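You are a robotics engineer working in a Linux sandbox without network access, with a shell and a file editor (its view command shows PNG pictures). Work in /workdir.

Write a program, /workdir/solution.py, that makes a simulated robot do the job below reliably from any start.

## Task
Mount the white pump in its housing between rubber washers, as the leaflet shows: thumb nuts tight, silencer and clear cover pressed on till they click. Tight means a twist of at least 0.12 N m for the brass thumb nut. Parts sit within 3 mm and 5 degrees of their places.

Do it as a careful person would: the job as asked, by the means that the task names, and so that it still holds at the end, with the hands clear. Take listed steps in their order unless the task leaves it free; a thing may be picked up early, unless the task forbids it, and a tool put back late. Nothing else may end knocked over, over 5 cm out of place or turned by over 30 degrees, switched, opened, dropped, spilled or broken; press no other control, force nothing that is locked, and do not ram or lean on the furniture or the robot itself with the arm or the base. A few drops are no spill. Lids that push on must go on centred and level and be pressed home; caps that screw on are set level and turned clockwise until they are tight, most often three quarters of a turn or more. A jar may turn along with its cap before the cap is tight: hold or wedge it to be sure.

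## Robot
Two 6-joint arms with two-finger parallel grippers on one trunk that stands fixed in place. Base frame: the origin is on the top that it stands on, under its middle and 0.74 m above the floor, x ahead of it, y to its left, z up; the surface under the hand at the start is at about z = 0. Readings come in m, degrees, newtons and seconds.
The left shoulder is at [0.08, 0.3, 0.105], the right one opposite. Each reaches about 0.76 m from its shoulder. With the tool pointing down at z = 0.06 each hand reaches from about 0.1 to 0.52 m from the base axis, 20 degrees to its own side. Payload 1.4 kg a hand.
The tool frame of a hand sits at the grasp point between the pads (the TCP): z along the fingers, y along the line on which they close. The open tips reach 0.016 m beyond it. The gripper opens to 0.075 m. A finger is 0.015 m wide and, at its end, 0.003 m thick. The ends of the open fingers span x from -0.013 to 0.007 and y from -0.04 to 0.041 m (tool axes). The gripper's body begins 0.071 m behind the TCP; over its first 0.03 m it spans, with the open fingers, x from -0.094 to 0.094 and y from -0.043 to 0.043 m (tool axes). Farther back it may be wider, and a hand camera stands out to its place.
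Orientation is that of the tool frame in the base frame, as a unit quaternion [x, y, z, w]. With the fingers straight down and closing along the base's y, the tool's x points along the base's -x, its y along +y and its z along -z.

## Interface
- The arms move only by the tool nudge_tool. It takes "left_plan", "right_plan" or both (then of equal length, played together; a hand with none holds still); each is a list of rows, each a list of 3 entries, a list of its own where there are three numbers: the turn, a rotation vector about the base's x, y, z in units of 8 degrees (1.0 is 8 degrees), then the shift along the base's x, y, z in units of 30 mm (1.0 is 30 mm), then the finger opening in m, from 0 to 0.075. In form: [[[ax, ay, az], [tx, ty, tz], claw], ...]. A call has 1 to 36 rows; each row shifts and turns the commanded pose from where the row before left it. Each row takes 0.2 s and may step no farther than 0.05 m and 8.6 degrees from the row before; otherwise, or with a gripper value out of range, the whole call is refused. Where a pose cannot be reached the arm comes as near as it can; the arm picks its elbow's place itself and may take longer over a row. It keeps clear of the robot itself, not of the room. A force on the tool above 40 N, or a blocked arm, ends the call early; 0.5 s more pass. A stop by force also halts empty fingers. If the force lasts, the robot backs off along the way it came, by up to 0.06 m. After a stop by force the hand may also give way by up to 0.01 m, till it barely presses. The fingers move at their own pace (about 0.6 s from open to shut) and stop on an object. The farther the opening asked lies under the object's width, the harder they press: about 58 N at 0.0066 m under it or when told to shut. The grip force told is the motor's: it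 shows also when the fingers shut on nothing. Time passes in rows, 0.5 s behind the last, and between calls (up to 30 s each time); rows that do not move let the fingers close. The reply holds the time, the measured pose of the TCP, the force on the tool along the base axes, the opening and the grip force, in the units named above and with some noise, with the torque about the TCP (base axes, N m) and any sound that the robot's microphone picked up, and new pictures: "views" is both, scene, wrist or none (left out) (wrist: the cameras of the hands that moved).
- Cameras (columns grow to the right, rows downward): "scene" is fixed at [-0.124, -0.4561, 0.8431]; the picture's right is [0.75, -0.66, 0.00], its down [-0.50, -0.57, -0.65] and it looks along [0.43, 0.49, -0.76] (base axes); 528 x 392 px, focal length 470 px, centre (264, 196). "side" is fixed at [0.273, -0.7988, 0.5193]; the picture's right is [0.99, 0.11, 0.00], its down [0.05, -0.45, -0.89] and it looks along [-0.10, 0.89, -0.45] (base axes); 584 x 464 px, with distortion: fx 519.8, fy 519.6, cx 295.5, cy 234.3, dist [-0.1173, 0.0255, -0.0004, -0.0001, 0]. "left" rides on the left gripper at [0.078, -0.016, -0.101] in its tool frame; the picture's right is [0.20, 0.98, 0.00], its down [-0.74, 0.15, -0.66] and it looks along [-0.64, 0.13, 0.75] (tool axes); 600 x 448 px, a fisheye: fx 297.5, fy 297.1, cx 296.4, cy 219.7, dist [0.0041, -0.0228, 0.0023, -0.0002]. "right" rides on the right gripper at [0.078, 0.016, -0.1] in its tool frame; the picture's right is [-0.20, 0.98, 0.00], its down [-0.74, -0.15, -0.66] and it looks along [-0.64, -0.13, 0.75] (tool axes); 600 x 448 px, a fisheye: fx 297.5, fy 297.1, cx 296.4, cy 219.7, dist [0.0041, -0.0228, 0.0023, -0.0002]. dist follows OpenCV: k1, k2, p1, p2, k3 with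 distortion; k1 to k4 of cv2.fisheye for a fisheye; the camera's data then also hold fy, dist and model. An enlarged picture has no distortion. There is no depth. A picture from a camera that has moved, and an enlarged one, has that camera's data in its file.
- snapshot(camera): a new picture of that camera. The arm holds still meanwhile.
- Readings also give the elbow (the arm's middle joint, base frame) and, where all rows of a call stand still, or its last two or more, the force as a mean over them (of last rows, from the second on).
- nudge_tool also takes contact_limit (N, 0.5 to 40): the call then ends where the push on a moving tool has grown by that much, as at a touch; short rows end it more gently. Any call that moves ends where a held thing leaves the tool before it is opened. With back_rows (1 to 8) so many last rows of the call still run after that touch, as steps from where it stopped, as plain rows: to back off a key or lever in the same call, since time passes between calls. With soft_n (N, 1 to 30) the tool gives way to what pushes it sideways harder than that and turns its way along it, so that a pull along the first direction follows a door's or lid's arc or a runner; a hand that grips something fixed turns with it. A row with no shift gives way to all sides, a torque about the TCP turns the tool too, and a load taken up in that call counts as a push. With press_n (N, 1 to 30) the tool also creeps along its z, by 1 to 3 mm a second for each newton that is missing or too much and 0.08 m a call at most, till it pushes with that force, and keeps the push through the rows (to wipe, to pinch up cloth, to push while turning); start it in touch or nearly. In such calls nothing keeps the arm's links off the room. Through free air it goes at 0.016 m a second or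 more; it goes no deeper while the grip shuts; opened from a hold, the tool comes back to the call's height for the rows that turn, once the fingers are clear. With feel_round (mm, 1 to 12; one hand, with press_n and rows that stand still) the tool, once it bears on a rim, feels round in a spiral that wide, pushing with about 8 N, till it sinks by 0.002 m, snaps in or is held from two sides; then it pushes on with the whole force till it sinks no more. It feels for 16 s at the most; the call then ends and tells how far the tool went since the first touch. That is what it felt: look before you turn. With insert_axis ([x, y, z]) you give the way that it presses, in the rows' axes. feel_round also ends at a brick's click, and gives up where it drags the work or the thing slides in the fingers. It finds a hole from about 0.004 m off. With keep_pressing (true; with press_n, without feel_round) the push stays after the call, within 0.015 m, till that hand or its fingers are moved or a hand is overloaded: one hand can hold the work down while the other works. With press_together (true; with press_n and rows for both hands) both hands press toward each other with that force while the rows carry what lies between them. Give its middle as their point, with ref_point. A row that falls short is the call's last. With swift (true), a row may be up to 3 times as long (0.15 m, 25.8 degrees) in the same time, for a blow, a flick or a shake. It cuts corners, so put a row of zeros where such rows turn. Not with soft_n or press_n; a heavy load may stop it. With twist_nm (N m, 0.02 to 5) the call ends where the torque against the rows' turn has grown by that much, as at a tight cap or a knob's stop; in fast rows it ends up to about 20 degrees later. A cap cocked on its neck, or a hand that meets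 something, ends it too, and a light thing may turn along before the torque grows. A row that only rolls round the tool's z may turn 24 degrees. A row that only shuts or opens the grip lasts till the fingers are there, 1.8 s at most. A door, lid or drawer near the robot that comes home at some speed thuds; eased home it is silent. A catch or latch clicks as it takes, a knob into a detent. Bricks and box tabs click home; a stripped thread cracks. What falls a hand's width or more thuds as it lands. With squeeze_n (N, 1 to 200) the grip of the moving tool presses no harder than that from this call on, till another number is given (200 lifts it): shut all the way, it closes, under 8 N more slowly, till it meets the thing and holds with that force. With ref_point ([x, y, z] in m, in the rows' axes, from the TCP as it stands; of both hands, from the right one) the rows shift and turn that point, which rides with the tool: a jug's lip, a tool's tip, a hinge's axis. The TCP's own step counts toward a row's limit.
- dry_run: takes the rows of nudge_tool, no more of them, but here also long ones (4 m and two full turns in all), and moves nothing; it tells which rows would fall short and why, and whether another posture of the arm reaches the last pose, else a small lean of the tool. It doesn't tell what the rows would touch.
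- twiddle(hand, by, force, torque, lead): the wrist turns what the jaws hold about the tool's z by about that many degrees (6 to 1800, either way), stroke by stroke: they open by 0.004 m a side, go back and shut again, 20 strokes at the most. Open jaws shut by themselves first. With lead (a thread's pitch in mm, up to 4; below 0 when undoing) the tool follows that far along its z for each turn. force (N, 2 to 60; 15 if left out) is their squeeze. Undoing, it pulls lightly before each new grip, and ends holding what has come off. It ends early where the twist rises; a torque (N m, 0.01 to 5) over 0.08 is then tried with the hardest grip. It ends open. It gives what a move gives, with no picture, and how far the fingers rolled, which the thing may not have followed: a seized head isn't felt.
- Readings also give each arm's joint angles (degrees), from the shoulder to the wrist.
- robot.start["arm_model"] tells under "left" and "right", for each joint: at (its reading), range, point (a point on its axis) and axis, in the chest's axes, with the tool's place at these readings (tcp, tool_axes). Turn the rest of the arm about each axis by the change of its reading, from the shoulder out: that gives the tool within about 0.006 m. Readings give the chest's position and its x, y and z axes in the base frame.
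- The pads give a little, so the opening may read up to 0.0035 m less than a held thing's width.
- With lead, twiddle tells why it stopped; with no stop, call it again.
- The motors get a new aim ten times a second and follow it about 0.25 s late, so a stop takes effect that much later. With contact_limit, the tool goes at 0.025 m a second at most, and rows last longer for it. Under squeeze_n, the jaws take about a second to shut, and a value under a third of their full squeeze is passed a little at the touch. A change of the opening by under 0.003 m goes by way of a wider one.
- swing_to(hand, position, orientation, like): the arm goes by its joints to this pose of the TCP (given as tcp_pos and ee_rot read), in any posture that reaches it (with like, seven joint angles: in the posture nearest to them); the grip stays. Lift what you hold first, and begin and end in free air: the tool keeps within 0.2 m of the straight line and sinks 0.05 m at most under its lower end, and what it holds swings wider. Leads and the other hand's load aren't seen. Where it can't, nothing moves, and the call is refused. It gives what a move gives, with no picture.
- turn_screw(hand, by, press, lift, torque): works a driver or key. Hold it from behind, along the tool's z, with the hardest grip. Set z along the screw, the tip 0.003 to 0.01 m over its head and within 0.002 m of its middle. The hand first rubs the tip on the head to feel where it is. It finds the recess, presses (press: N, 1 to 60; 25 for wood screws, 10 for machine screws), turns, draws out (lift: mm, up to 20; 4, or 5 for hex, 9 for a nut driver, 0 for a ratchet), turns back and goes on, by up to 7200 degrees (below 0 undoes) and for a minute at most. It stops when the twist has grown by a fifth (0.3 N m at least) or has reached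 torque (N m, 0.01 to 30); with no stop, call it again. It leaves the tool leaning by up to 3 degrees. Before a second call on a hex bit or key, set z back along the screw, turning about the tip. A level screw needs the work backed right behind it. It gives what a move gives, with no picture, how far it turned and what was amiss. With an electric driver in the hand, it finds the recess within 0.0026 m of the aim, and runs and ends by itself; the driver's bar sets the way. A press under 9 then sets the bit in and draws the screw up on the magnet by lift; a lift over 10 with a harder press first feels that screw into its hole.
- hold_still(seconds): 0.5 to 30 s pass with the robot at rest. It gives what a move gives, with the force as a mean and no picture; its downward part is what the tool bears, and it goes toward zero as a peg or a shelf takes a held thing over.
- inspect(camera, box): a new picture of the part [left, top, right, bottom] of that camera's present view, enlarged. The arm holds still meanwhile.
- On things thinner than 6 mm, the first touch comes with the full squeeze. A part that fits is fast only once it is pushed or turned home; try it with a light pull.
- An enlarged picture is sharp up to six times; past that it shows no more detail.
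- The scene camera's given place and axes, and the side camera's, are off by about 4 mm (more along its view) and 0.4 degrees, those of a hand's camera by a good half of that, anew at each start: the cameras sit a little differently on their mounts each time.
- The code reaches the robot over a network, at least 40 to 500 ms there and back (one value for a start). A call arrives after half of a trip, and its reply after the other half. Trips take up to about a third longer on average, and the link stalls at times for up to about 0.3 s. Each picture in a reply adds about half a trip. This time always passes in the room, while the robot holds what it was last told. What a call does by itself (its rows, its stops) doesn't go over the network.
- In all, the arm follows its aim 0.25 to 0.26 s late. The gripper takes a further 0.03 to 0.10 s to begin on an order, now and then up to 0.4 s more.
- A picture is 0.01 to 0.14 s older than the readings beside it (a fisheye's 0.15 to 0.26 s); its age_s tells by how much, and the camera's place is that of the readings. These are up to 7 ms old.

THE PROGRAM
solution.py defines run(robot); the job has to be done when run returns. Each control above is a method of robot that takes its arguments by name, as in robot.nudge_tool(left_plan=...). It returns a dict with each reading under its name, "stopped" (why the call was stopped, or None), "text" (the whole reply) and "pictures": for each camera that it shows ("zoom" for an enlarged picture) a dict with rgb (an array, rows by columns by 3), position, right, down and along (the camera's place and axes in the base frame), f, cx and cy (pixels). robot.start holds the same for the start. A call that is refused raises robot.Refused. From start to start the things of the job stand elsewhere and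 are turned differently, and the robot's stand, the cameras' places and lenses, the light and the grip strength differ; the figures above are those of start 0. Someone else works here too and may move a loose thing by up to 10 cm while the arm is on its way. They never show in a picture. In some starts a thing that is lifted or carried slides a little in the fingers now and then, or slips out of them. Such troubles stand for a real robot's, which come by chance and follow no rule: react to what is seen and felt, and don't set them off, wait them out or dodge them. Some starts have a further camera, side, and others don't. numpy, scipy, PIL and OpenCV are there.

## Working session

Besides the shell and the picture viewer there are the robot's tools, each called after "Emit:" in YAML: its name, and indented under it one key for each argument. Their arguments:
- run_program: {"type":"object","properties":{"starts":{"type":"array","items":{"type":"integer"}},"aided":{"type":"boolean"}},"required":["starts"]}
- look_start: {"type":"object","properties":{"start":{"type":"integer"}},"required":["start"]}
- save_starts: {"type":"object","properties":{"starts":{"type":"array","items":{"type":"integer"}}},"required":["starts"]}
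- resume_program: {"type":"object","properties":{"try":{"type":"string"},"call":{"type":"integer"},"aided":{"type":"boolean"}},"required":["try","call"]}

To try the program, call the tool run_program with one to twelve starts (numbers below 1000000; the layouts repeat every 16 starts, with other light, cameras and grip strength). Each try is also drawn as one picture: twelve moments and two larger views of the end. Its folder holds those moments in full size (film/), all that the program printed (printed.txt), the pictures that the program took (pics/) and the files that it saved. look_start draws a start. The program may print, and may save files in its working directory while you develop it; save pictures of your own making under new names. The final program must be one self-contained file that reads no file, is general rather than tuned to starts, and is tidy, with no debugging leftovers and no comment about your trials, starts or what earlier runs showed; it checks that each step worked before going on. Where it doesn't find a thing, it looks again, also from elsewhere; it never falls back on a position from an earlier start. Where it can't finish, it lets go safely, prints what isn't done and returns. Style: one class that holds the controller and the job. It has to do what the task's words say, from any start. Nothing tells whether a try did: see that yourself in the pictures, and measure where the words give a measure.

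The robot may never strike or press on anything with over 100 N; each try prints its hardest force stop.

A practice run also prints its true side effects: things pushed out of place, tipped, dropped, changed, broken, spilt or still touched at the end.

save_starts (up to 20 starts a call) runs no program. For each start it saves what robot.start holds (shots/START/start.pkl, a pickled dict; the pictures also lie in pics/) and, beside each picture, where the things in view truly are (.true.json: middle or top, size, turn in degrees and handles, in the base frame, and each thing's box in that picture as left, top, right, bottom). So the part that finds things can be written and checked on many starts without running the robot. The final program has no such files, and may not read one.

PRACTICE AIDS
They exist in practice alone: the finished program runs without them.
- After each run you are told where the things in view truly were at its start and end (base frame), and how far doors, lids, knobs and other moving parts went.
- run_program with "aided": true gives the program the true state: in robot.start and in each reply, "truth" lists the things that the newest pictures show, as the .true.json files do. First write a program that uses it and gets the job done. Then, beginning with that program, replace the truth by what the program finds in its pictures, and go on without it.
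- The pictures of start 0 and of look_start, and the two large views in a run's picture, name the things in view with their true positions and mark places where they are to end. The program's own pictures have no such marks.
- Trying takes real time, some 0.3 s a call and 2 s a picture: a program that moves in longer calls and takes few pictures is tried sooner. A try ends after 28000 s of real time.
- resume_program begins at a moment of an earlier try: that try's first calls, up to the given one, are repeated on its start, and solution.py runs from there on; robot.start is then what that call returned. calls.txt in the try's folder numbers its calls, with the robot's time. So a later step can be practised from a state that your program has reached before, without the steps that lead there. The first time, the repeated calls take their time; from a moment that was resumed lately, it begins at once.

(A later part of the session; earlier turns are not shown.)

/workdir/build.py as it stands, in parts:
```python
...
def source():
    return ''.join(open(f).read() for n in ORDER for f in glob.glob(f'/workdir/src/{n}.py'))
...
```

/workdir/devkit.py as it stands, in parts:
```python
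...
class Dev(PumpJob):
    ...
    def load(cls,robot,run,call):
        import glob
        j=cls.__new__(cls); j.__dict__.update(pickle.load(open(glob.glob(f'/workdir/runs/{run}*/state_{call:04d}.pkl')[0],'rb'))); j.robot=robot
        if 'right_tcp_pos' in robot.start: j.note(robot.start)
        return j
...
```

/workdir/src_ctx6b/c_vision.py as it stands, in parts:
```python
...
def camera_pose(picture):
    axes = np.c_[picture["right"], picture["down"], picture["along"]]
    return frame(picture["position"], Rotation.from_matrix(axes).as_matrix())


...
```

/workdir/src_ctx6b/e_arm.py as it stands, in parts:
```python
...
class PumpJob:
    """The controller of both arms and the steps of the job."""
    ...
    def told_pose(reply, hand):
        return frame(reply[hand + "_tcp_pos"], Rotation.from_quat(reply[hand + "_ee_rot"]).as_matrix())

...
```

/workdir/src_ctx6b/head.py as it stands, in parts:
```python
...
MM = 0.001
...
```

View /workdir/tmp/m.png

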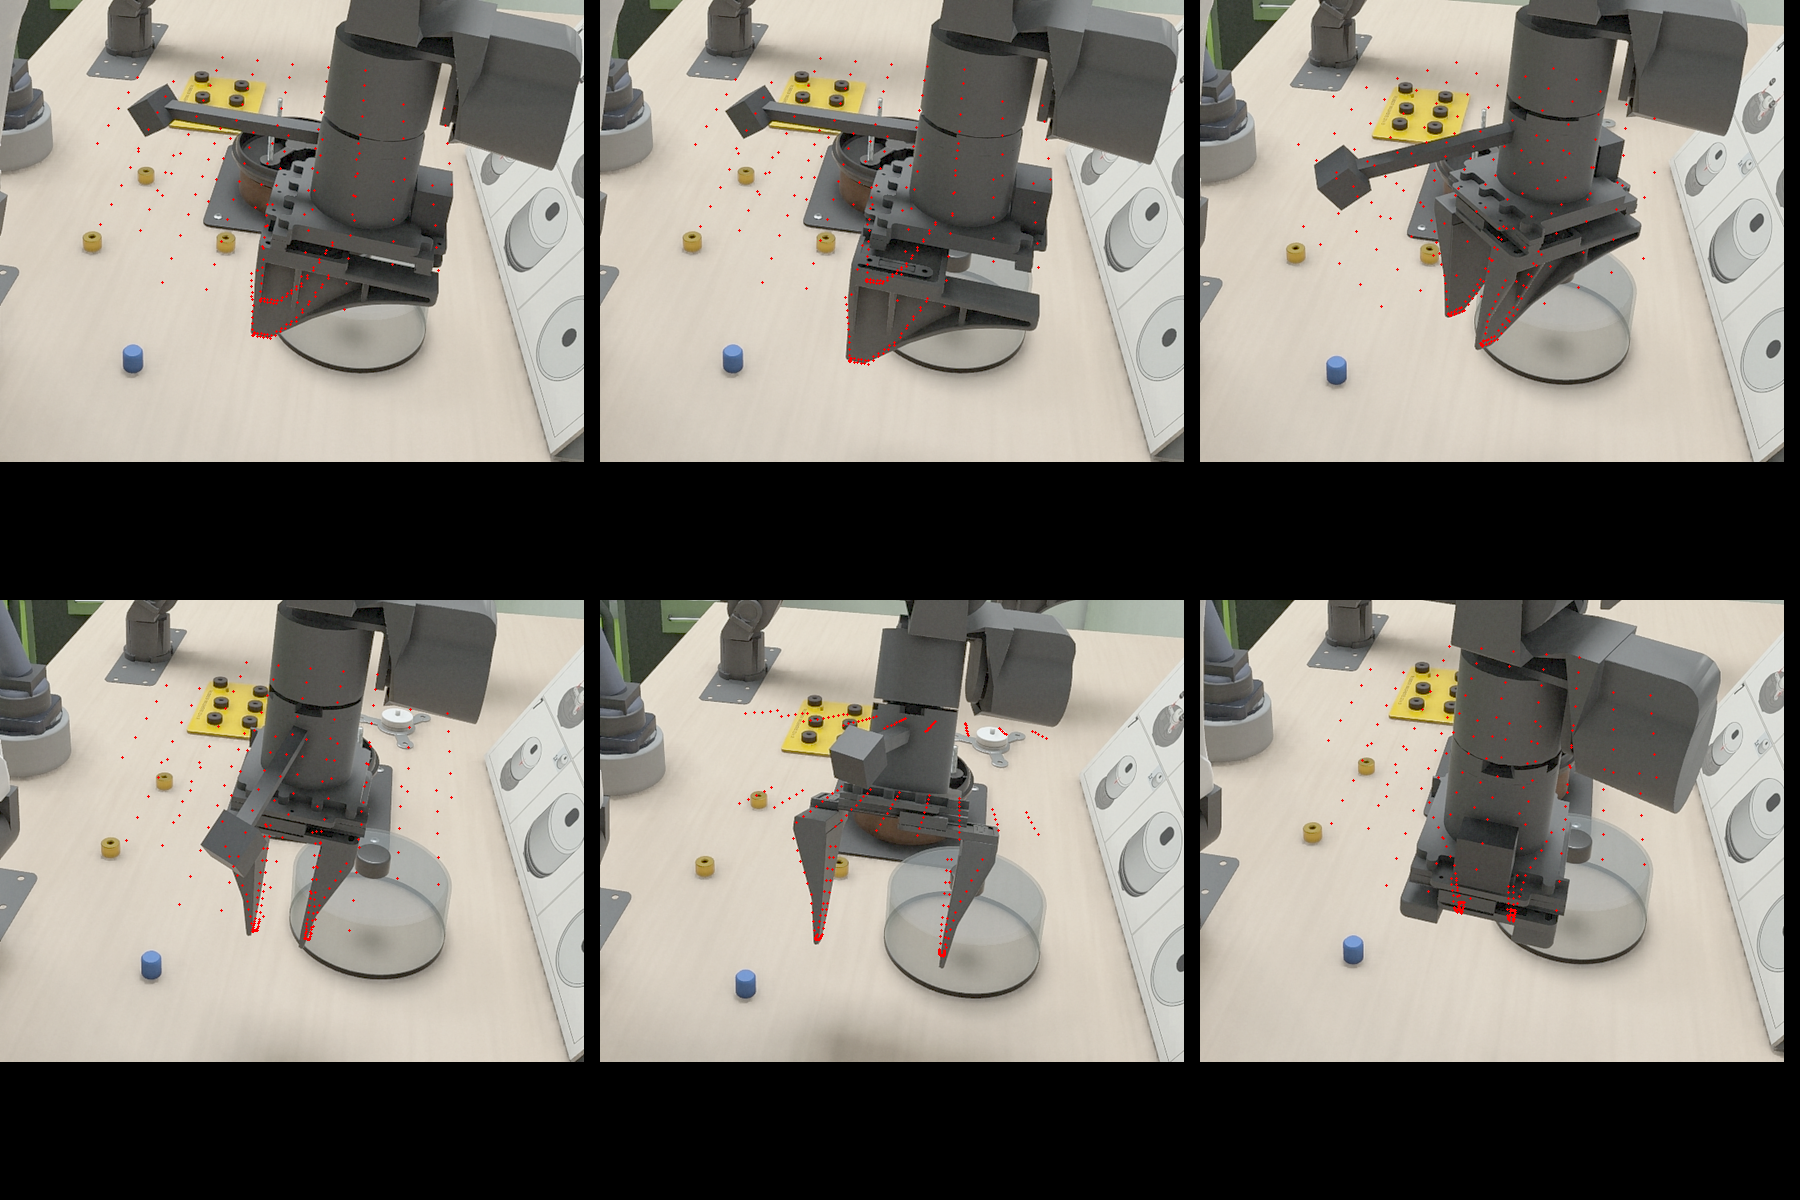

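```bash
cd /workdir && cat > t19.py <<'E'
import pickle,cv2,numpy as np,glob,build,sys
np.set_printoptions(suppress=True,precision=1)
ns={}; exec(build.source(),ns); globals().update(ns)
L=pickle.load(open(sorted(glob.glob('runs/027*'))[-1]+'/log.pkl','rb'))
V=[(r['pictures']['zoom'],L[i-1][2]) for i,(n,k,r) in enumerate(L) if n=='inspect']
def back(v,px,y):
    p,last=V[v]; C=inv(PumpJob.told_pose(last,'right'))@camera_pose(p); d=C[:3,:3]@np.array([(px[0]-p['cx'])/p['f'],(px[1]-p['cy'])/p['f'],1]); o=C[:3,3]
    return (o+d*(y*MM-o[1])/d[1])/MM
for name,px,y in (('tipA',(251,337),-18),('tipB',(277,338),-18),('S',(265,262),-36),('rib1',(305,322),-23),('rib2',(335,309),-29),('rib3',(370,301),-34),('tail',(433,305),-36),('tailtop',(438,275),-36),('cam low',(141,136),6),('cam out',(128,108),6),('cam in',(168,120),6),('block',(558,168),-25),('block2',(455,140),-25)):
    print(name,back(0,px,y))
E
python t19.py
```

```text
tipA [  7.2 -18.   16.4]
tipB [ -8.9 -18.   13.9]
S [ -0.7 -36.  -55.9]
rib1 [-25.3 -23.   -6.2]
rib2 [-42.1 -29.  -24.2]
rib3 [-61.  -34.  -37.6]
tail [-94.8 -36.  -42.7]
tailtop [-94.9 -36.  -63.4]
cam low [  82.6    6.  -104.7]
cam out [  90.4    6.  -122.9]
cam in [  65.8    6.  -117.7]
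block [-145.9  -25.  -131.7]
block2 [ -94.1  -25.  -141.5]
```

```bash
cd /workdir && ls && wc -l src/*.py
```

```text
__pycache__
ba.py
build.py
devjob.py
devkit.py
dv.py
ed.py
fit0.py
kin.py
lg.sh
lib.py
mos.py
pics
rp.py
runs
shots
sinks.py
slides.py
solution.py
src
src_ctx4
src_ctx5a
src_ctx6a
src_ctx6b
start0
t1.py
t10.py
t11.py
t12.py
t13.py
t14.py
t15.py
t16.py
t17.py
t18.py
t19.py
t2.py
t3.py
t4.py
t5.py
t6.py
t7.py
t8.py
t9.py
tally.py
tmp
truth.py
x1.py
x10.py
x11.py
x12.py
x2.py
x3.py
x4.py
x5.py
x6.py
x7.py
x8.py
x9.py
xlib.py
xnut.py
   85 src/a_geom.py
   60 src/b_models.py
  148 src/b_shapes.py
  151 src/c_vision.py
   61 src/d_find.py
  251 src/e_arm.py
  125 src/f_see.py
   69 src/g_find.py
  119 src/h_pick.py
   21 src/head.py
  224 src/i_job.py
 1314 total
```

```bash
cd /workdir && cat src/head.py src/a_geom.py src/b_models.py src/b_shapes.py
```

```text
"""Mounts the white pump in its housing: washers, pump, washers, thumb nuts, silencer, cover.

The arms' readings are some millimetres and degrees off, so all fine work is steered by the hand cameras: outlines
of the fingers, the housing and the parts are fitted to enlarged pictures, and a Kalman filter learns each arm's errors.
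"""
import re
from functools import partial
from itertools import groupby, product
from types import SimpleNamespace

import cv2
import numpy as np
from numpy.linalg import inv, norm
from scipy.spatial.transform import Rotation

MM = 0.001
DEG = np.pi / 180
UP = np.array([0.0, 0.0, 1.0])
STILL = np.zeros(6)
EDGE_CONTRAST = 0.07
FROM_AFAR = (14, 12, 10, 8, 6, 4, 3, 2, 1.5, 1, 1)


# ---------------------------------------------------------------- rigid motions
def turn(vector):
    """Rotation matrix of a rotation vector."""
    return cv2.Rodrigues(np.array(vector, float))[0]


def turn_vector(matrix):
    return cv2.Rodrigues(matrix)[0].ravel()


def frame(position=(0, 0, 0), rotation=np.eye(3)):
    pose = np.eye(4)
    pose[:3, :3], pose[:3, 3] = rotation, position
    return pose


def upright(position, yaw=0.0):
    return frame(position, turn(UP * yaw))


def carry(pose, points):
    return np.asarray(points) @ pose[:3, :3].T + pose[:3, 3]


def nudged(pose, step):
    """The pose shifted by step[:3] and turned by step[3:] about its own origin."""
    return frame(pose[:3, 3] + step[:3], turn(step[3:]) @ pose[:3, :3])


def step_between(start, end):
    return np.r_[end[:3, 3] - start[:3, 3], turn_vector(end[:3, :3] @ start[:3, :3].T)]


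def raised(pose, height):
    return frame(UP * height) @ pose


def at_height(pose, height):
    return raised(pose, height - pose[2, 3])


def lean_of(pose):
    """Angle between a pose's z axis and the vertical."""
    return np.arccos(min(1.0, abs(pose[2, 2])))


def spread(shift, angle):
    """Covariance of a pose step from standard deviations (one value or three) in m and radians."""
    return np.diag(np.r_[np.broadcast_to(shift, 3), np.broadcast_to(angle, 3)] ** 2)


def heading(angle):
    return np.stack([np.cos(angle), np.sin(angle), np.zeros_like(angle)], -1)


def bearing(vector):
    return np.arctan2(vector[1], vector[0])


def wrapped(angle, period=2 * np.pi):
    return (angle + period / 2) % period - period / 2


def gap(a, b):
    """Level distance between two poses."""
    return norm(a[:2, 3] - b[:2, 3])


def tool_axes(yaw, tilt):
    """Fingers down with the hand camera looking toward yaw, and the tips swung that way by tilt."""
    return turn(UP * yaw) @ turn([0, -tilt, 0]) @ np.diag([-1.0, 1.0, -1.0])


def forward(arm, joints):
    """The tool's pose by the arm's model, and its Jacobian."""
    rotation, shift = np.eye(3), np.zeros(3)
    axes, points = np.empty((6, 3)), np.empty((6, 3))
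    for i, angle in enumerate(joints - arm.rest):
        axes[i], points[i] = rotation @ arm.axes[i], rotation @ arm.points[i] + shift
        rotation = rotation @ turn(arm.axes[i] * angle)
        shift = points[i] - rotation @ arm.points[i]
    pose = frame(shift, rotation) @ arm.rest_pose
    return pose, np.c_[np.cross(axes, pose[:3, 3] - points), axes].T


# ---------------------------------------------------------------- outlines
# An outline maps the eye's place in a thing's own frame to rows of: a point on an edge, the edge's direction,
# the outward direction, the polarity (+1 if it is brighter outside, -1 if darker, 0 if unknown) and a weight.
def edge_rows(points, along, outward, polarity=0, weight=1.0):
    rows = np.empty((len(points), 11))
    rows[:, :3], rows[:, 3:6], rows[:, 6:9], rows[:, 9], rows[:, 10] = points, along, outward, polarity, weight
    return rows


def segment(start, end, outward, count, polarity=0):
    start, end = np.array(start, float), np.array(end, float)
    return edge_rows(start + np.linspace(0.06, 0.94, count)[:, None] * (end - start), end - start, outward, polarity)


def ring(eye, centre, radius, count, polarity=0, side=0):
    """A level circle; side is +1 for the half nearest to the eye and -1 for the far half."""
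    outward = heading((np.arange(count) + 0.5) * 2 * np.pi / count)
    points = centre + radius * outward
    return edge_rows(points, np.cross(UP, outward), outward, polarity, side * ((eye - points) * outward).sum(1) >= 0)


def flanks(eye, foot, radius, height, count, polarity=0):
    """The two straight sides of an upright cylinder."""
    toward = (eye - foot)[:2]
    aside = np.arccos(min(1.0, radius / (norm(toward) + 1e-9)))
    sides = heading(np.arctan2(toward[1], toward[0]) + np.array([-aside, aside]))
    return np.vstack([segment(foot + radius * way, foot + radius * way + UP * height, way, count, polarity)
                      for way in sides])


def lathe(eye, profile, count, polarity=0):
    """Edges of a turned body whose profile of (radius, height) runs from its foot up, inward and down its bore."""
    profile = np.array(profile)
    outward = heading((np.arange(count) + 0.5) * 2 * np.pi / count)
    runs = np.diff(profile, axis=0)
    faces = [rise * outward - widening * UP for widening, rise in runs]
    rows = []
    for i, (radius, height) in enumerate(profile[1:-1]):
        points = radius * outward + UP * height
        below, above = (((eye - points) * face).sum(1) > 0 for face in faces[i:i + 2])
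        bore = runs[i + 1, 1] < 0
        rim = (below != above) & ~bore
        rows.append(edge_rows(points, np.cross(UP, outward), outward, polarity * rim,
                              np.where(rim, 1.0, (below | above) * (0.5 if bore else 0.25))))
        if abs(runs[i + 1, 0]) < 1e-9 and not bore:
            rows.append(flanks(eye, UP * height, radius, runs[i + 1, 1], count // 8, polarity))
    return np.vstack(rows)


def unhidden(eye, rows, cylinders):
    """Takes the weight off the rows that upright cylinders (x, y, radius, bottom, top) hide from the eye."""
    rays = eye - rows[:, :3]
    for x, y, radius, bottom, top in cylinders:
        low, high = (np.clip((z - rows[:, 2]) / rays[:, 2], 0, 1) for z in (bottom, top))
        offset = rows[:, :2] - [x, y]
        nearest = np.clip(-(offset * rays[:, :2]).sum(1) / ((rays[:, :2] ** 2).sum(1) + 1e-12), low, high)
        rows[:, 10] *= (high <= low + 1e-4) | (norm(offset + nearest[:, None] * rays[:, :2], axis=1) > radius)
    return rows


# ---------------------------------------------------------------- the things' shapes, each in its own frame
STUDS = 43 * MM * heading(np.radians([0, 120, 240]))
FLANGE_TOP, RIM_TOP, BOSS_TOP, STUD_TOP = 51.5 * MM, 58.4 * MM, 58.8 * MM, 88.9 * MM
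PUMP_PLATE, PUMP_TOP, NIPPLE_TOP = 2.4 * MM, 16 * MM, 24 * MM
HOUSING_BULK = [(0, 0, 55 * MM, 0, 40 * MM), (0, 0, 65 * MM, 38 * MM, 50 * MM), (0, 0, 59 * MM, 40 * MM, 57 * MM)]
STUD_BULK = [(x, y, 3.5 * MM, BOSS_TOP, STUD_TOP) for x, y, _ in STUDS]

# Corners of a finger in the tool's frame, with y counted outward from its pad.
FINGER_TIP = 15.6 * MM
FINGER_BACK = MM * np.array([[5.2, 0, 15.2], [5.9, 2.67, 15.65], [6.07, 7.56, -12.55], [6.6, 21.25, -46.6]])
FINGER_PAD = MM * np.array([[5.2, 0, 15.2], [-5.3, 0, 15.1], [-20.1, 0, -1.6], [-37, 0, -36.6]])
FINGER_ROOT = MM * np.array([[8, 0, -71], [8, 30, -71], [8, 27, -55], [-50, 0, -71]])


def turned_part(profile, polarity=0):
    return partial(lathe, profile=MM * np.array(profile), count=48, polarity=polarity)


def housing_outline(eye, bulk=()):
    """bulk holds the cylinders of the parts that are mounted."""
    plate = []
    for way in heading(np.radians([0, 90, 180, 270])):
        aside = np.cross(UP, way)
        middle = 80 * MM * way + UP * (0 if eye @ way > 80 * MM else 4 * MM)
        plate += [segment(middle - 78 * MM * aside, middle + 78 * MM * aside, way, 30, 1),
                  ring(eye, 66 * MM * (way + aside) + UP * 5.6 * MM, 4.3 * MM, 10, -1)]
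    rows = [unhidden(eye, np.vstack(plate), HOUSING_BULK),
            unhidden(eye, ring(eye, UP * FLANGE_TOP, 64 * MM, 80), [(0, 0, 60 * MM, FLANGE_TOP, 58 * MM)]),
            ring(eye, UP * RIM_TOP, 56.6 * MM, 60, 1, -1), ring(eye, UP * RIM_TOP, 58.7 * MM, 60, 0, -1),
            ring(eye, UP * BOSS_TOP, 11 * MM, 16, 0, 1)]
    rows += [ring(eye, stud + UP * BOSS_TOP, 10 * MM, 20, -1) for stud in STUDS]
    rows = [unhidden(eye, np.vstack(rows), STUD_BULK)]
    for stud in STUDS:
        rows += [flanks(eye, stud + UP * BOSS_TOP, 2.5 * MM, 29 * MM, 10),
                 ring(eye, stud + UP * STUD_TOP, 1.8 * MM, 10, 0, -1)]
    return unhidden(eye, np.vstack(rows), bulk)


def pump_outline(eye):
    rows = [ring(eye, UP * 3.7 * MM, 21.5 * MM, 48, 0, 1)]
    for stud in STUDS:
        way = stud / norm(stud)
        ear = ring(eye, stud + UP * PUMP_PLATE, 9 * MM, 28)
        ear[:, 10] *= ear[:, 6:9] @ way > -0.6
        rows += [ear, ring(eye, stud + UP * PUMP_PLATE, 3 * MM, 14)]
        for aside in (np.cross(UP, way), np.cross(way, UP)):
            edge = 6.9 * MM * aside + UP * PUMP_PLATE
            rows.append(segment(edge + 22 * MM * way, edge + 36 * MM * way, aside, 6))
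    rows = unhidden(eye, np.vstack(rows), [(0, 0, 18.5 * MM, 0, PUMP_TOP)])
    return np.vstack([rows, ring(eye, UP * PUMP_TOP, 17.8 * MM, 48), flanks(eye, UP * 4 * MM, 18 * MM, 11 * MM, 4)])


def cover_outline(eye):
    return np.vstack([ring(eye, UP * 57.5 * MM, 13.7 * MM, 32, 1, 1), ring(eye, UP * 71.7 * MM, 13.3 * MM, 32, 1, -1),
                      flanks(eye, UP * 58 * MM, 13.7 * MM, 13 * MM, 6, 1), ring(eye, 0 * UP, 63.5 * MM, 90, 1, 1),
                      flanks(eye, UP * 5 * MM, 63.2 * MM, 45 * MM, 8, 1)])


def on_finger(corners, side, opening):
    return (corners + [0, opening / 2, 0]) * [1, side, 1]


def finger_outline(eye, opening):
    rows = []
    for side in (-1, 1):
        back, pad = on_finger(FINGER_BACK, side, opening), on_finger(FINGER_PAD, side, opening)
        rows += [segment(a, b, [0, side, 1], count, 1) for a, b, count in zip(back, back[1:], (3, 12, 14))]
        rows += [segment(a, b, [0, -side, 0], count, 1) for a, b, count in zip(pad, pad[1:], (6, 10, 12))]
    return np.vstack(rows)


def gripper_hulls(opening):
    """Convex pieces, in the tool's frame, that make up what the hand camera sees of the gripper."""
    pieces = (np.r_[FINGER_BACK[:3], FINGER_PAD], np.r_[FINGER_BACK[2:], FINGER_PAD[2:], FINGER_ROOT])
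    body = MM * np.array([[x, y, z] for x in (-50, -20, 15) for y in (-85, -40, 0, 40, 85) for z in (-69, -115)])
    return [body] + [on_finger(piece, side, opening) for piece in pieces for side in (-1, 1)]


def gripper_points(opening):
    """Points all over the side of the gripper that faces the work."""
    edges = [np.linspace(a, b, 6) for chain in (FINGER_BACK, FINGER_PAD, FINGER_PAD + [0, 3 * MM, 0])
             for a, b in zip(chain, chain[1:])]
    body = [[x, y, z] for x in np.linspace(-94, 94, 9) for y in np.linspace(-86, 86, 9) for z in (-71, -125)
            if min(abs(x), abs(y)) < 48]
    return np.vstack([on_finger(np.vstack(edges), side, opening) for side in (-1, 1)] + [MM * np.array(body)])


def part(outline, bulk, width, room, tips, squeeze, tint):
    """bulk: cylinders that enclose it. It is gripped across width with the tips that far above its foot; in mm.

    tint is the range of the warmth of its colour.
    """
    bulk = MM * np.array(bulk, float)
    return SimpleNamespace(outline=outline, bulk=bulk, height=bulk[:, 4].max(), width=width * MM, tips=tips * MM,
                           radius=(norm(bulk[:, :2], axis=1) + bulk[:, 2]).max(), opening=(width + 2 * room) * MM,
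                           squeeze=squeeze, tint=tint)


NEUTRAL, BRASS, BLUE = (-0.35, 0.55), (0.55, 9), (-9, -0.35)
PARTS = {
    "nut": part(turned_part([(0, 0), (8.35, 0), (8.85, 0.5), (8.85, 11.5), (8.35, 12), (3.7, 12), (3.7, 0)]),
                [(0, 0, 9.3, 0, 12)], width=18, room=5, tips=3, squeeze=25, tint=BRASS),
    "silencer": part(turned_part([(0, 0), (8, 0), (8, 14), (6.5, 16), (0, 16)]),
                     [(0, 0, 8.2, 0, 16)], width=16, room=6, tips=5, squeeze=30, tint=BLUE),
    "washer": part(turned_part([(0, 0), (8.9, 0), (9.5, 0.6), (9.5, 8.4), (8.9, 9), (3.9, 9), (2.9, 8.2), (2.9, 0)], 1),
                   [(0, 0, 9.7, 0, 9)], width=19, room=4, tips=2.2, squeeze=20, tint=NEUTRAL),
    "cover": part(cover_outline, [(0, 0, 64, 0, 57.5), (0, 0, 14, 57.5, 72)],
                  width=27.5, room=8, tips=60, squeeze=45, tint=NEUTRAL),
    "pump": part(pump_outline, [(0, 0, 22, 0, 4), (0, 0, 18.5, 0, 16), (0, 0, 4, 0, 24)]
                 + [(x * k, y * k, 9.5, 0, 2.4) for x, y, _ in STUDS / MM for k in (0.65, 1)],
                 width=36, room=7, tips=6, squeeze=30, tint=NEUTRAL),
}


def seats(kind, places, height, entry):
    """Where parts of a kind belong in the housing's frame, and the height at which each meets what guides it."""
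    return [SimpleNamespace(kind=kind, pose=frame(place + UP * height), entry=entry) for place in places]


SNAPPING = ("silencer", "cover")
PUMP_SEAT, MIDDLE = BOSS_TOP + PARTS["washer"].height, np.zeros((1, 3))
SEATS = (seats("washer", STUDS, BOSS_TOP, STUD_TOP) + seats("pump", MIDDLE, PUMP_SEAT, STUD_TOP)
         + seats("washer", STUDS, PUMP_SEAT + PUMP_PLATE, STUD_TOP)
         + seats("nut", STUDS, PUMP_SEAT + PUMP_PLATE + PARTS["washer"].height, STUD_TOP)
         + seats("silencer", MIDDLE, 85 * MM, PUMP_SEAT + NIPPLE_TOP) + seats("cover", MIDDLE, FLANGE_TOP, RIM_TOP))


def bulk_of(thing):
    """The cylinders that enclose an upright part, in the frame in which its pose is given."""
    bulk = PARTS[thing.kind].bulk.copy()
    bulk[:, :2] = bulk[:, :2] @ thing.pose[:2, :2].T + thing.pose[:2, 3]
    bulk[:, 3:] += thing.pose[2, 3]
    return list(bulk)


def hulls_of(kind, pose):
    circle = heading(np.radians(np.arange(0, 360, 20)))
    return [carry(pose, np.vstack([[x, y, z] + radius * circle for z in heights]))
            for x, y, radius, *heights in PARTS[kind].bulk]


def clearance(points, cylinders):
    """How far the points stay from the nearest of some cylinders that stand on the table."""
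    cylinders = np.array(cylinders)
    aside = norm(points[:, None, :2] - cylinders[:, :2], axis=2) - cylinders[:, 2]
    return np.maximum(aside, points[:, 2:] - cylinders[:, 4]).min()
```

```bash
cd /workdir && cat src/c_vision.py src/d_find.py
```

```text
# ---------------------------------------------------------------- pictures
def camera_pose(picture):
    axes = np.c_[picture["right"], picture["down"], picture["along"]]
    return frame(picture["position"], Rotation.from_matrix(axes).as_matrix())


def pixels(picture, points):
    """Where points, given in the camera's frame, fall in a picture."""
    flat = points[..., :2] / np.maximum(points[..., 2:], 1e-4)
    if picture.get("model"):
        radius = norm(flat, axis=-1, keepdims=True) + 1e-9
        k = picture["dist"]
        if picture["model"] == "fisheye":
            angle = np.arctan(radius)
            flat = flat / radius * angle * np.polyval([k[3], k[2], k[1], k[0], 1], angle ** 2)
        else:
            flat = flat * np.polyval([k[4], k[1], k[0], 1], np.minimum(radius, 1.2) ** 2)
    return flat * [picture["f"], picture.get("fy", picture["f"])] + [picture["cx"] - 0.5, picture["cy"] - 0.5]


def sample(image, spots):
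    """The image's values at an array of pixel positions; zero outside it."""
    flat = np.clip(spots, -99, 9999).reshape(-1, 2).astype(np.float32)
    padded = np.pad(flat, ((0, -len(flat) % 1024), (0, 0))).reshape(-1, 1024, 2)
    values = cv2.remap(image, padded, None, cv2.INTER_LINEAR)
    return values.reshape(-1, *image.shape[2:])[:len(flat)].reshape(*spots.shape[:-1], *image.shape[2:])


def free_field(picture, blockers, margin):
    """1 where the picture shows the scene, at least margin pixels from its border and from convex blockers."""
    hidden = np.zeros(picture["rgb"].shape[:2], np.uint8)
    for points in blockers:
        corners = np.clip(pixels(picture, points), -9999, 9999).astype(np.int32)
        cv2.fillConvexPoly(hidden, cv2.convexHull(corners), 1)
    hidden[[0, -1]] = hidden[:, [0, -1]] = 1
    return 1.0 - cv2.dilate(hidden, np.ones((2 * margin + 1,) * 2, np.uint8)).astype(np.float32)


def edge_view(picture, blockers=(), blur=1.0):
    """The picture with its colour gradients, blanked where convex blockers (camera frame) hide the scene."""
    smooth = cv2.GaussianBlur(picture["rgb"].astype(np.float32), (0, 0), blur)
    free = free_field(picture, blockers, 2)
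    gain = (free / np.sqrt(cv2.GaussianBlur(smooth.mean(2), (0, 0), 8) + 10) * blur / 16)[..., None]
    return dict(picture, free=free, gx=cv2.Sobel(smooth, -1, 1, 0) * gain, gy=cv2.Sobel(smooth, -1, 0, 1) * gain)


def drawn(view, outline, pose):
    """The outline samples that a model at this pose (camera frame) shows, with their pixels and outward normals."""
    rows = outline(inv(pose)[:3, 3])
    rows = rows[(rows[:, 10] > 0) & (carry(pose, rows[:, :3])[:, 2] > 0.02)]
    spots, along, outward = (pixels(view, carry(pose, rows[:, :3] + 1e-4 * way))
                             for way in (0, rows[:, 3:6], rows[:, 6:9]))
    normals = (along - spots)[:, ::-1] * [-1, 1]
    normals /= norm(normals, axis=1, keepdims=True) + 1e-12
    normals *= np.sign((normals * (outward - spots)).sum(1, keepdims=True) + 1e-12)
    return rows, spots, normals


def edge_strength(view, spots, normals, polarity):
    """Gradient across the outline at spots (samples x trials), and how surely that is an edge along the outline."""
    gx, gy = sample(view["gx"], spots), sample(view["gy"], spots)
    nx, ny, polarity = normals[:, :1, None], normals[:, 1:, None], polarity[:, None]
    across, along = gx * nx + gy * ny, gx * ny - gy * nx
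    strength = np.sqrt((across ** 2).mean(2)) * (across.sum(2) * polarity >= 0)
    clean = np.maximum(strength - 2 * np.sqrt((along ** 2).mean(2)), 0)
    return strength, clean ** 2 / (clean ** 2 + EDGE_CONTRAST ** 2)


def edge_candidates(view, rows, spots, normals, reach):
    """Offsets along each sample's normal at which the picture has an edge, and their weights."""
    offsets = np.arange(-reach, reach + 1.0)
    strength, sure = edge_strength(view, spots[:, None] + offsets[:, None] * normals[:, None], normals, rows[:, 9])
    before, here, after = strength[:, :-2], strength[:, 1:-1], strength[:, 2:]
    peak = (here > before) & (here >= after)
    finer = np.where(peak, 0.5 * (before - after) / np.minimum(before - 2 * here + after, -1e-9), 0)
    return offsets[1:-1] + finer, peak * sure[:, 1:-1] * (1 + here)


def fit_outline(view, outline, pose_of, prior, step=np.zeros(6), widths=(4, 3, 2, 1.5, 1, 1)):
    """Finds the step for which a model at pose_of(step) (camera frame) lies on the picture's edges.

    prior is the step's covariance. Returns the step, the picture's information about it, the share of the
    outline in view that met an edge, and the share of the outline that is in view.
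    """
    stiffness = inv(prior)
    for width in widths:
        rows, spots, normals = drawn(view, outline, pose_of(step))
        offsets, weights = edge_candidates(view, rows, spots, normals, int(3 * width + 2))
        slopes = np.stack([((pixels(view, carry(pose_of(step + 1e-5 * e), rows[:, :3])) - spots) * normals).sum(1)
                           for e in np.eye(6)], 1) / 1e-5
        change = np.zeros(6)
        for _ in range(4):
            near = weights * np.exp(-0.5 * ((offsets - (slopes @ change)[:, None]) / width) ** 2)
            total = near.sum(1)
            trust = total / (total + 0.2) * rows[:, 10]
            weighted = slopes.T * trust / (2 * width) ** 2
            information = weighted @ slopes
            pull = weighted @ ((near * offsets).sum(1) / (total + 1e-9))
            change = np.linalg.solve(information + stiffness, pull - stiffness @ step)
        step = step + change
    in_view = (sample(view["free"], spots) * rows[:, 10]).sum()
    return SimpleNamespace(step=step, information=information, score=trust.sum() / (in_view + 5),
                           shown=in_view / (rows[:, 10].sum() + 1e-9))


def scan_outline(view, outline, pose, shifts):
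    """How well the outline meets the picture's edges for each shift (camera frame) of a model at pose."""
    rows, _, normals = drawn(view, outline, pose)
    keep = slice(None, None, 1 + len(rows) // 160)
    rows, normals = rows[keep], normals[keep]
    spots = pixels(view, carry(pose, rows[:, :3])[:, None] + shifts)
    return rows[:, 10] @ edge_strength(view, spots, normals, rows[:, 9])[1] / (rows[:, 10].sum() + 1e-9)


def shift_grid(reach, pitch):
    steps = np.arange(-reach, reach + pitch / 2, pitch)
    grid = np.stack(np.meshgrid(steps, steps, [0.0]), -1).reshape(-1, 3)
    return grid[norm(grid, axis=1) <= reach + pitch / 2]


def peaks(places, scores, count, apart):
    """The indices of the best places that lie some way apart."""
    found, left = [], np.arange(len(places))
    while len(left) and len(found) < count:
        found.append(left[scores[left].argmax()])
        left = left[norm(places[left] - places[found[-1]], axis=1) >= apart]
    return found


def search_outline(view, outline, camera, pose, reach, yaws):
    """The three poses, shifted level and turned by one of the yaws, in which an outline meets the edges best."""
    pitch = max(0.6 * MM, 5 * (inv(camera) @ pose)[2, 3] / view["f"])
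    shifts, turned = shift_grid(reach, pitch), [pose @ upright(0, yaw) for yaw in yaws]
    scores = np.array([scan_outline(view, outline, inv(camera) @ start, shifts @ camera[:3, :3]) for start in turned])
    return [frame(shifts[i]) @ turned[scores[:, i].argmax()] for i in peaks(shifts, scores.max(0), 3, 4 * pitch)]


def best_fit(view, outline, camera, starts, prior, widths):
    """Fits an outline from each of some poses; returns the best pose and its score."""
    results = []
    for start in starts:
        fit = fit_outline(view, outline, lambda step: inv(camera) @ nudged(start, step), prior, widths=widths)
        results.append((nudged(start, fit.step), fit.score * min(1, fit.shown / 0.3)))
    return max(results, key=lambda result: result[1])


def log_colour(picture, points):
    """The logarithm of the typical colour at some points in the camera's frame."""
    return np.log(np.median(sample(picture["rgb"], pixels(picture, points)), axis=0) + 6.0)


# ---------------------------------------------------------------- finding things by their colour
MAP_PITCH = 2 * MM
TABLE = np.stack(np.meshgrid(np.arange(0.02, 0.7, MAP_PITCH), np.arange(-0.7, 0.5, MAP_PITCH), 0.0), -1)[:, :, 0]
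PATCHES = TABLE[40:-35:10, 35:-55:10].reshape(-1, 3)

# The spot that gives a thing away (for the cover, its knob): the colour feature that marks it, its least contrast,
# and in mm its height, its radius, the distance at which it has ended and that at which the bare table shows.
SPOTS = {"nut": ("warm", 0.2, 7, 9, 19, 19), "silencer": ("cold", 0.35, 8, 9, 19, 25),
         "washer": ("black", 0.4, 12, 9, 19, 19), "cover": ("black", 0.3, 65, 13, 27, 100),
         "pump": ("grey", 0.4, 10, 17, 64, 64), "housing": ("black", 0.5, 25, 65, 150, 150)}


def in_sight(lens, free, camera, points, cylinders, steepness):
    """Which points a camera sees from near the vertical, clear of some cylinders, and their pixels."""
    eye, local = camera[:3, 3], carry(inv(camera), points)
    spots, length, drop = pixels(lens, local), norm(local, axis=1), eye[2] - points[:, 2]
    seen = (sample(free, spots) > 0.9) & (drop > length * np.cos(steepness)) & (local[:, 2] > 0.5 * length)
    behind = eye + (points - eye) * eye[2] / drop[:, None]
    seen[seen] = unhidden(eye, edge_rows(behind[seen], UP, UP), cylinders)[:, 10] > 0
    return seen, spots


def colour_features(colours, seen):
    """Features of colours, each measured against the table's own colour."""
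    logs = np.log(colours + 6.0)
    warm, light = logs[..., 0] - logs[..., 2], logs.mean(-1)
    tone, dark = np.median(warm[seen]), np.median(light[seen]) - light
    return {"warm": np.minimum(warm - tone, 0.7), "cold": tone - warm,
            "black": np.maximum(dark, 0) * (abs(warm - tone / 2) < 0.5),
            "grey": np.clip((tone - warm) / 0.2, 0, 1) * np.clip((1.3 - dark) / 0.4, 0, 1)}


def spot_means(feature, seen, radius):
    """A feature's mean over a round spot at each place; not a number where too little of the spot is seen."""
    share, total = (cv2.GaussianBlur(values.astype(np.float32), (0, 0), 0.45 * radius / MAP_PITCH)
                    for values in (seen, feature * seen))
    return total / np.where(share > 0.5, share, np.nan)


def around(values, distance):
    """For each place, a map's values at twelve places around it."""
    ways = np.rint(distance / MAP_PITCH * heading(np.radians(np.arange(0, 360, 30)))[:, :2]).astype(int)
    return np.array([np.roll(values, way, (0, 1)) for way in ways])


def likely_places(picture, free, camera, cylinders, kind):
    """The places on the table, best first, where a picture's colours suggest a thing of a kind."""
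    feature, least, *sizes = SPOTS[kind]
    height, radius, ended, bare = MM * np.array(sizes)
    seen, spots = in_sight(picture, free, camera, TABLE.reshape(-1, 3) + height * UP, cylinders, 62 * DEG)
    seen, colours = seen.reshape(TABLE.shape[:2]), sample(picture["rgb"], spots).reshape(TABLE.shape)
    if not seen.any():
        return []
    features = colour_features(colours, seen)
    spot, grey = spot_means(features[feature], seen, radius), around(spot_means(features["grey"], seen, radius), bare)
    others = np.sort(np.nan_to_num(around(spot, ended), nan=-9), axis=0)
    contrast = spot - others[-2]
    strong = (contrast > least) & (others[-5] > -9) & ((grey > 0.45).sum(0) <= 0.6 * (grey <= 0.45).sum(0))
    return TABLE[strong][peaks(TABLE[strong], contrast[strong], 8, ended)]
```

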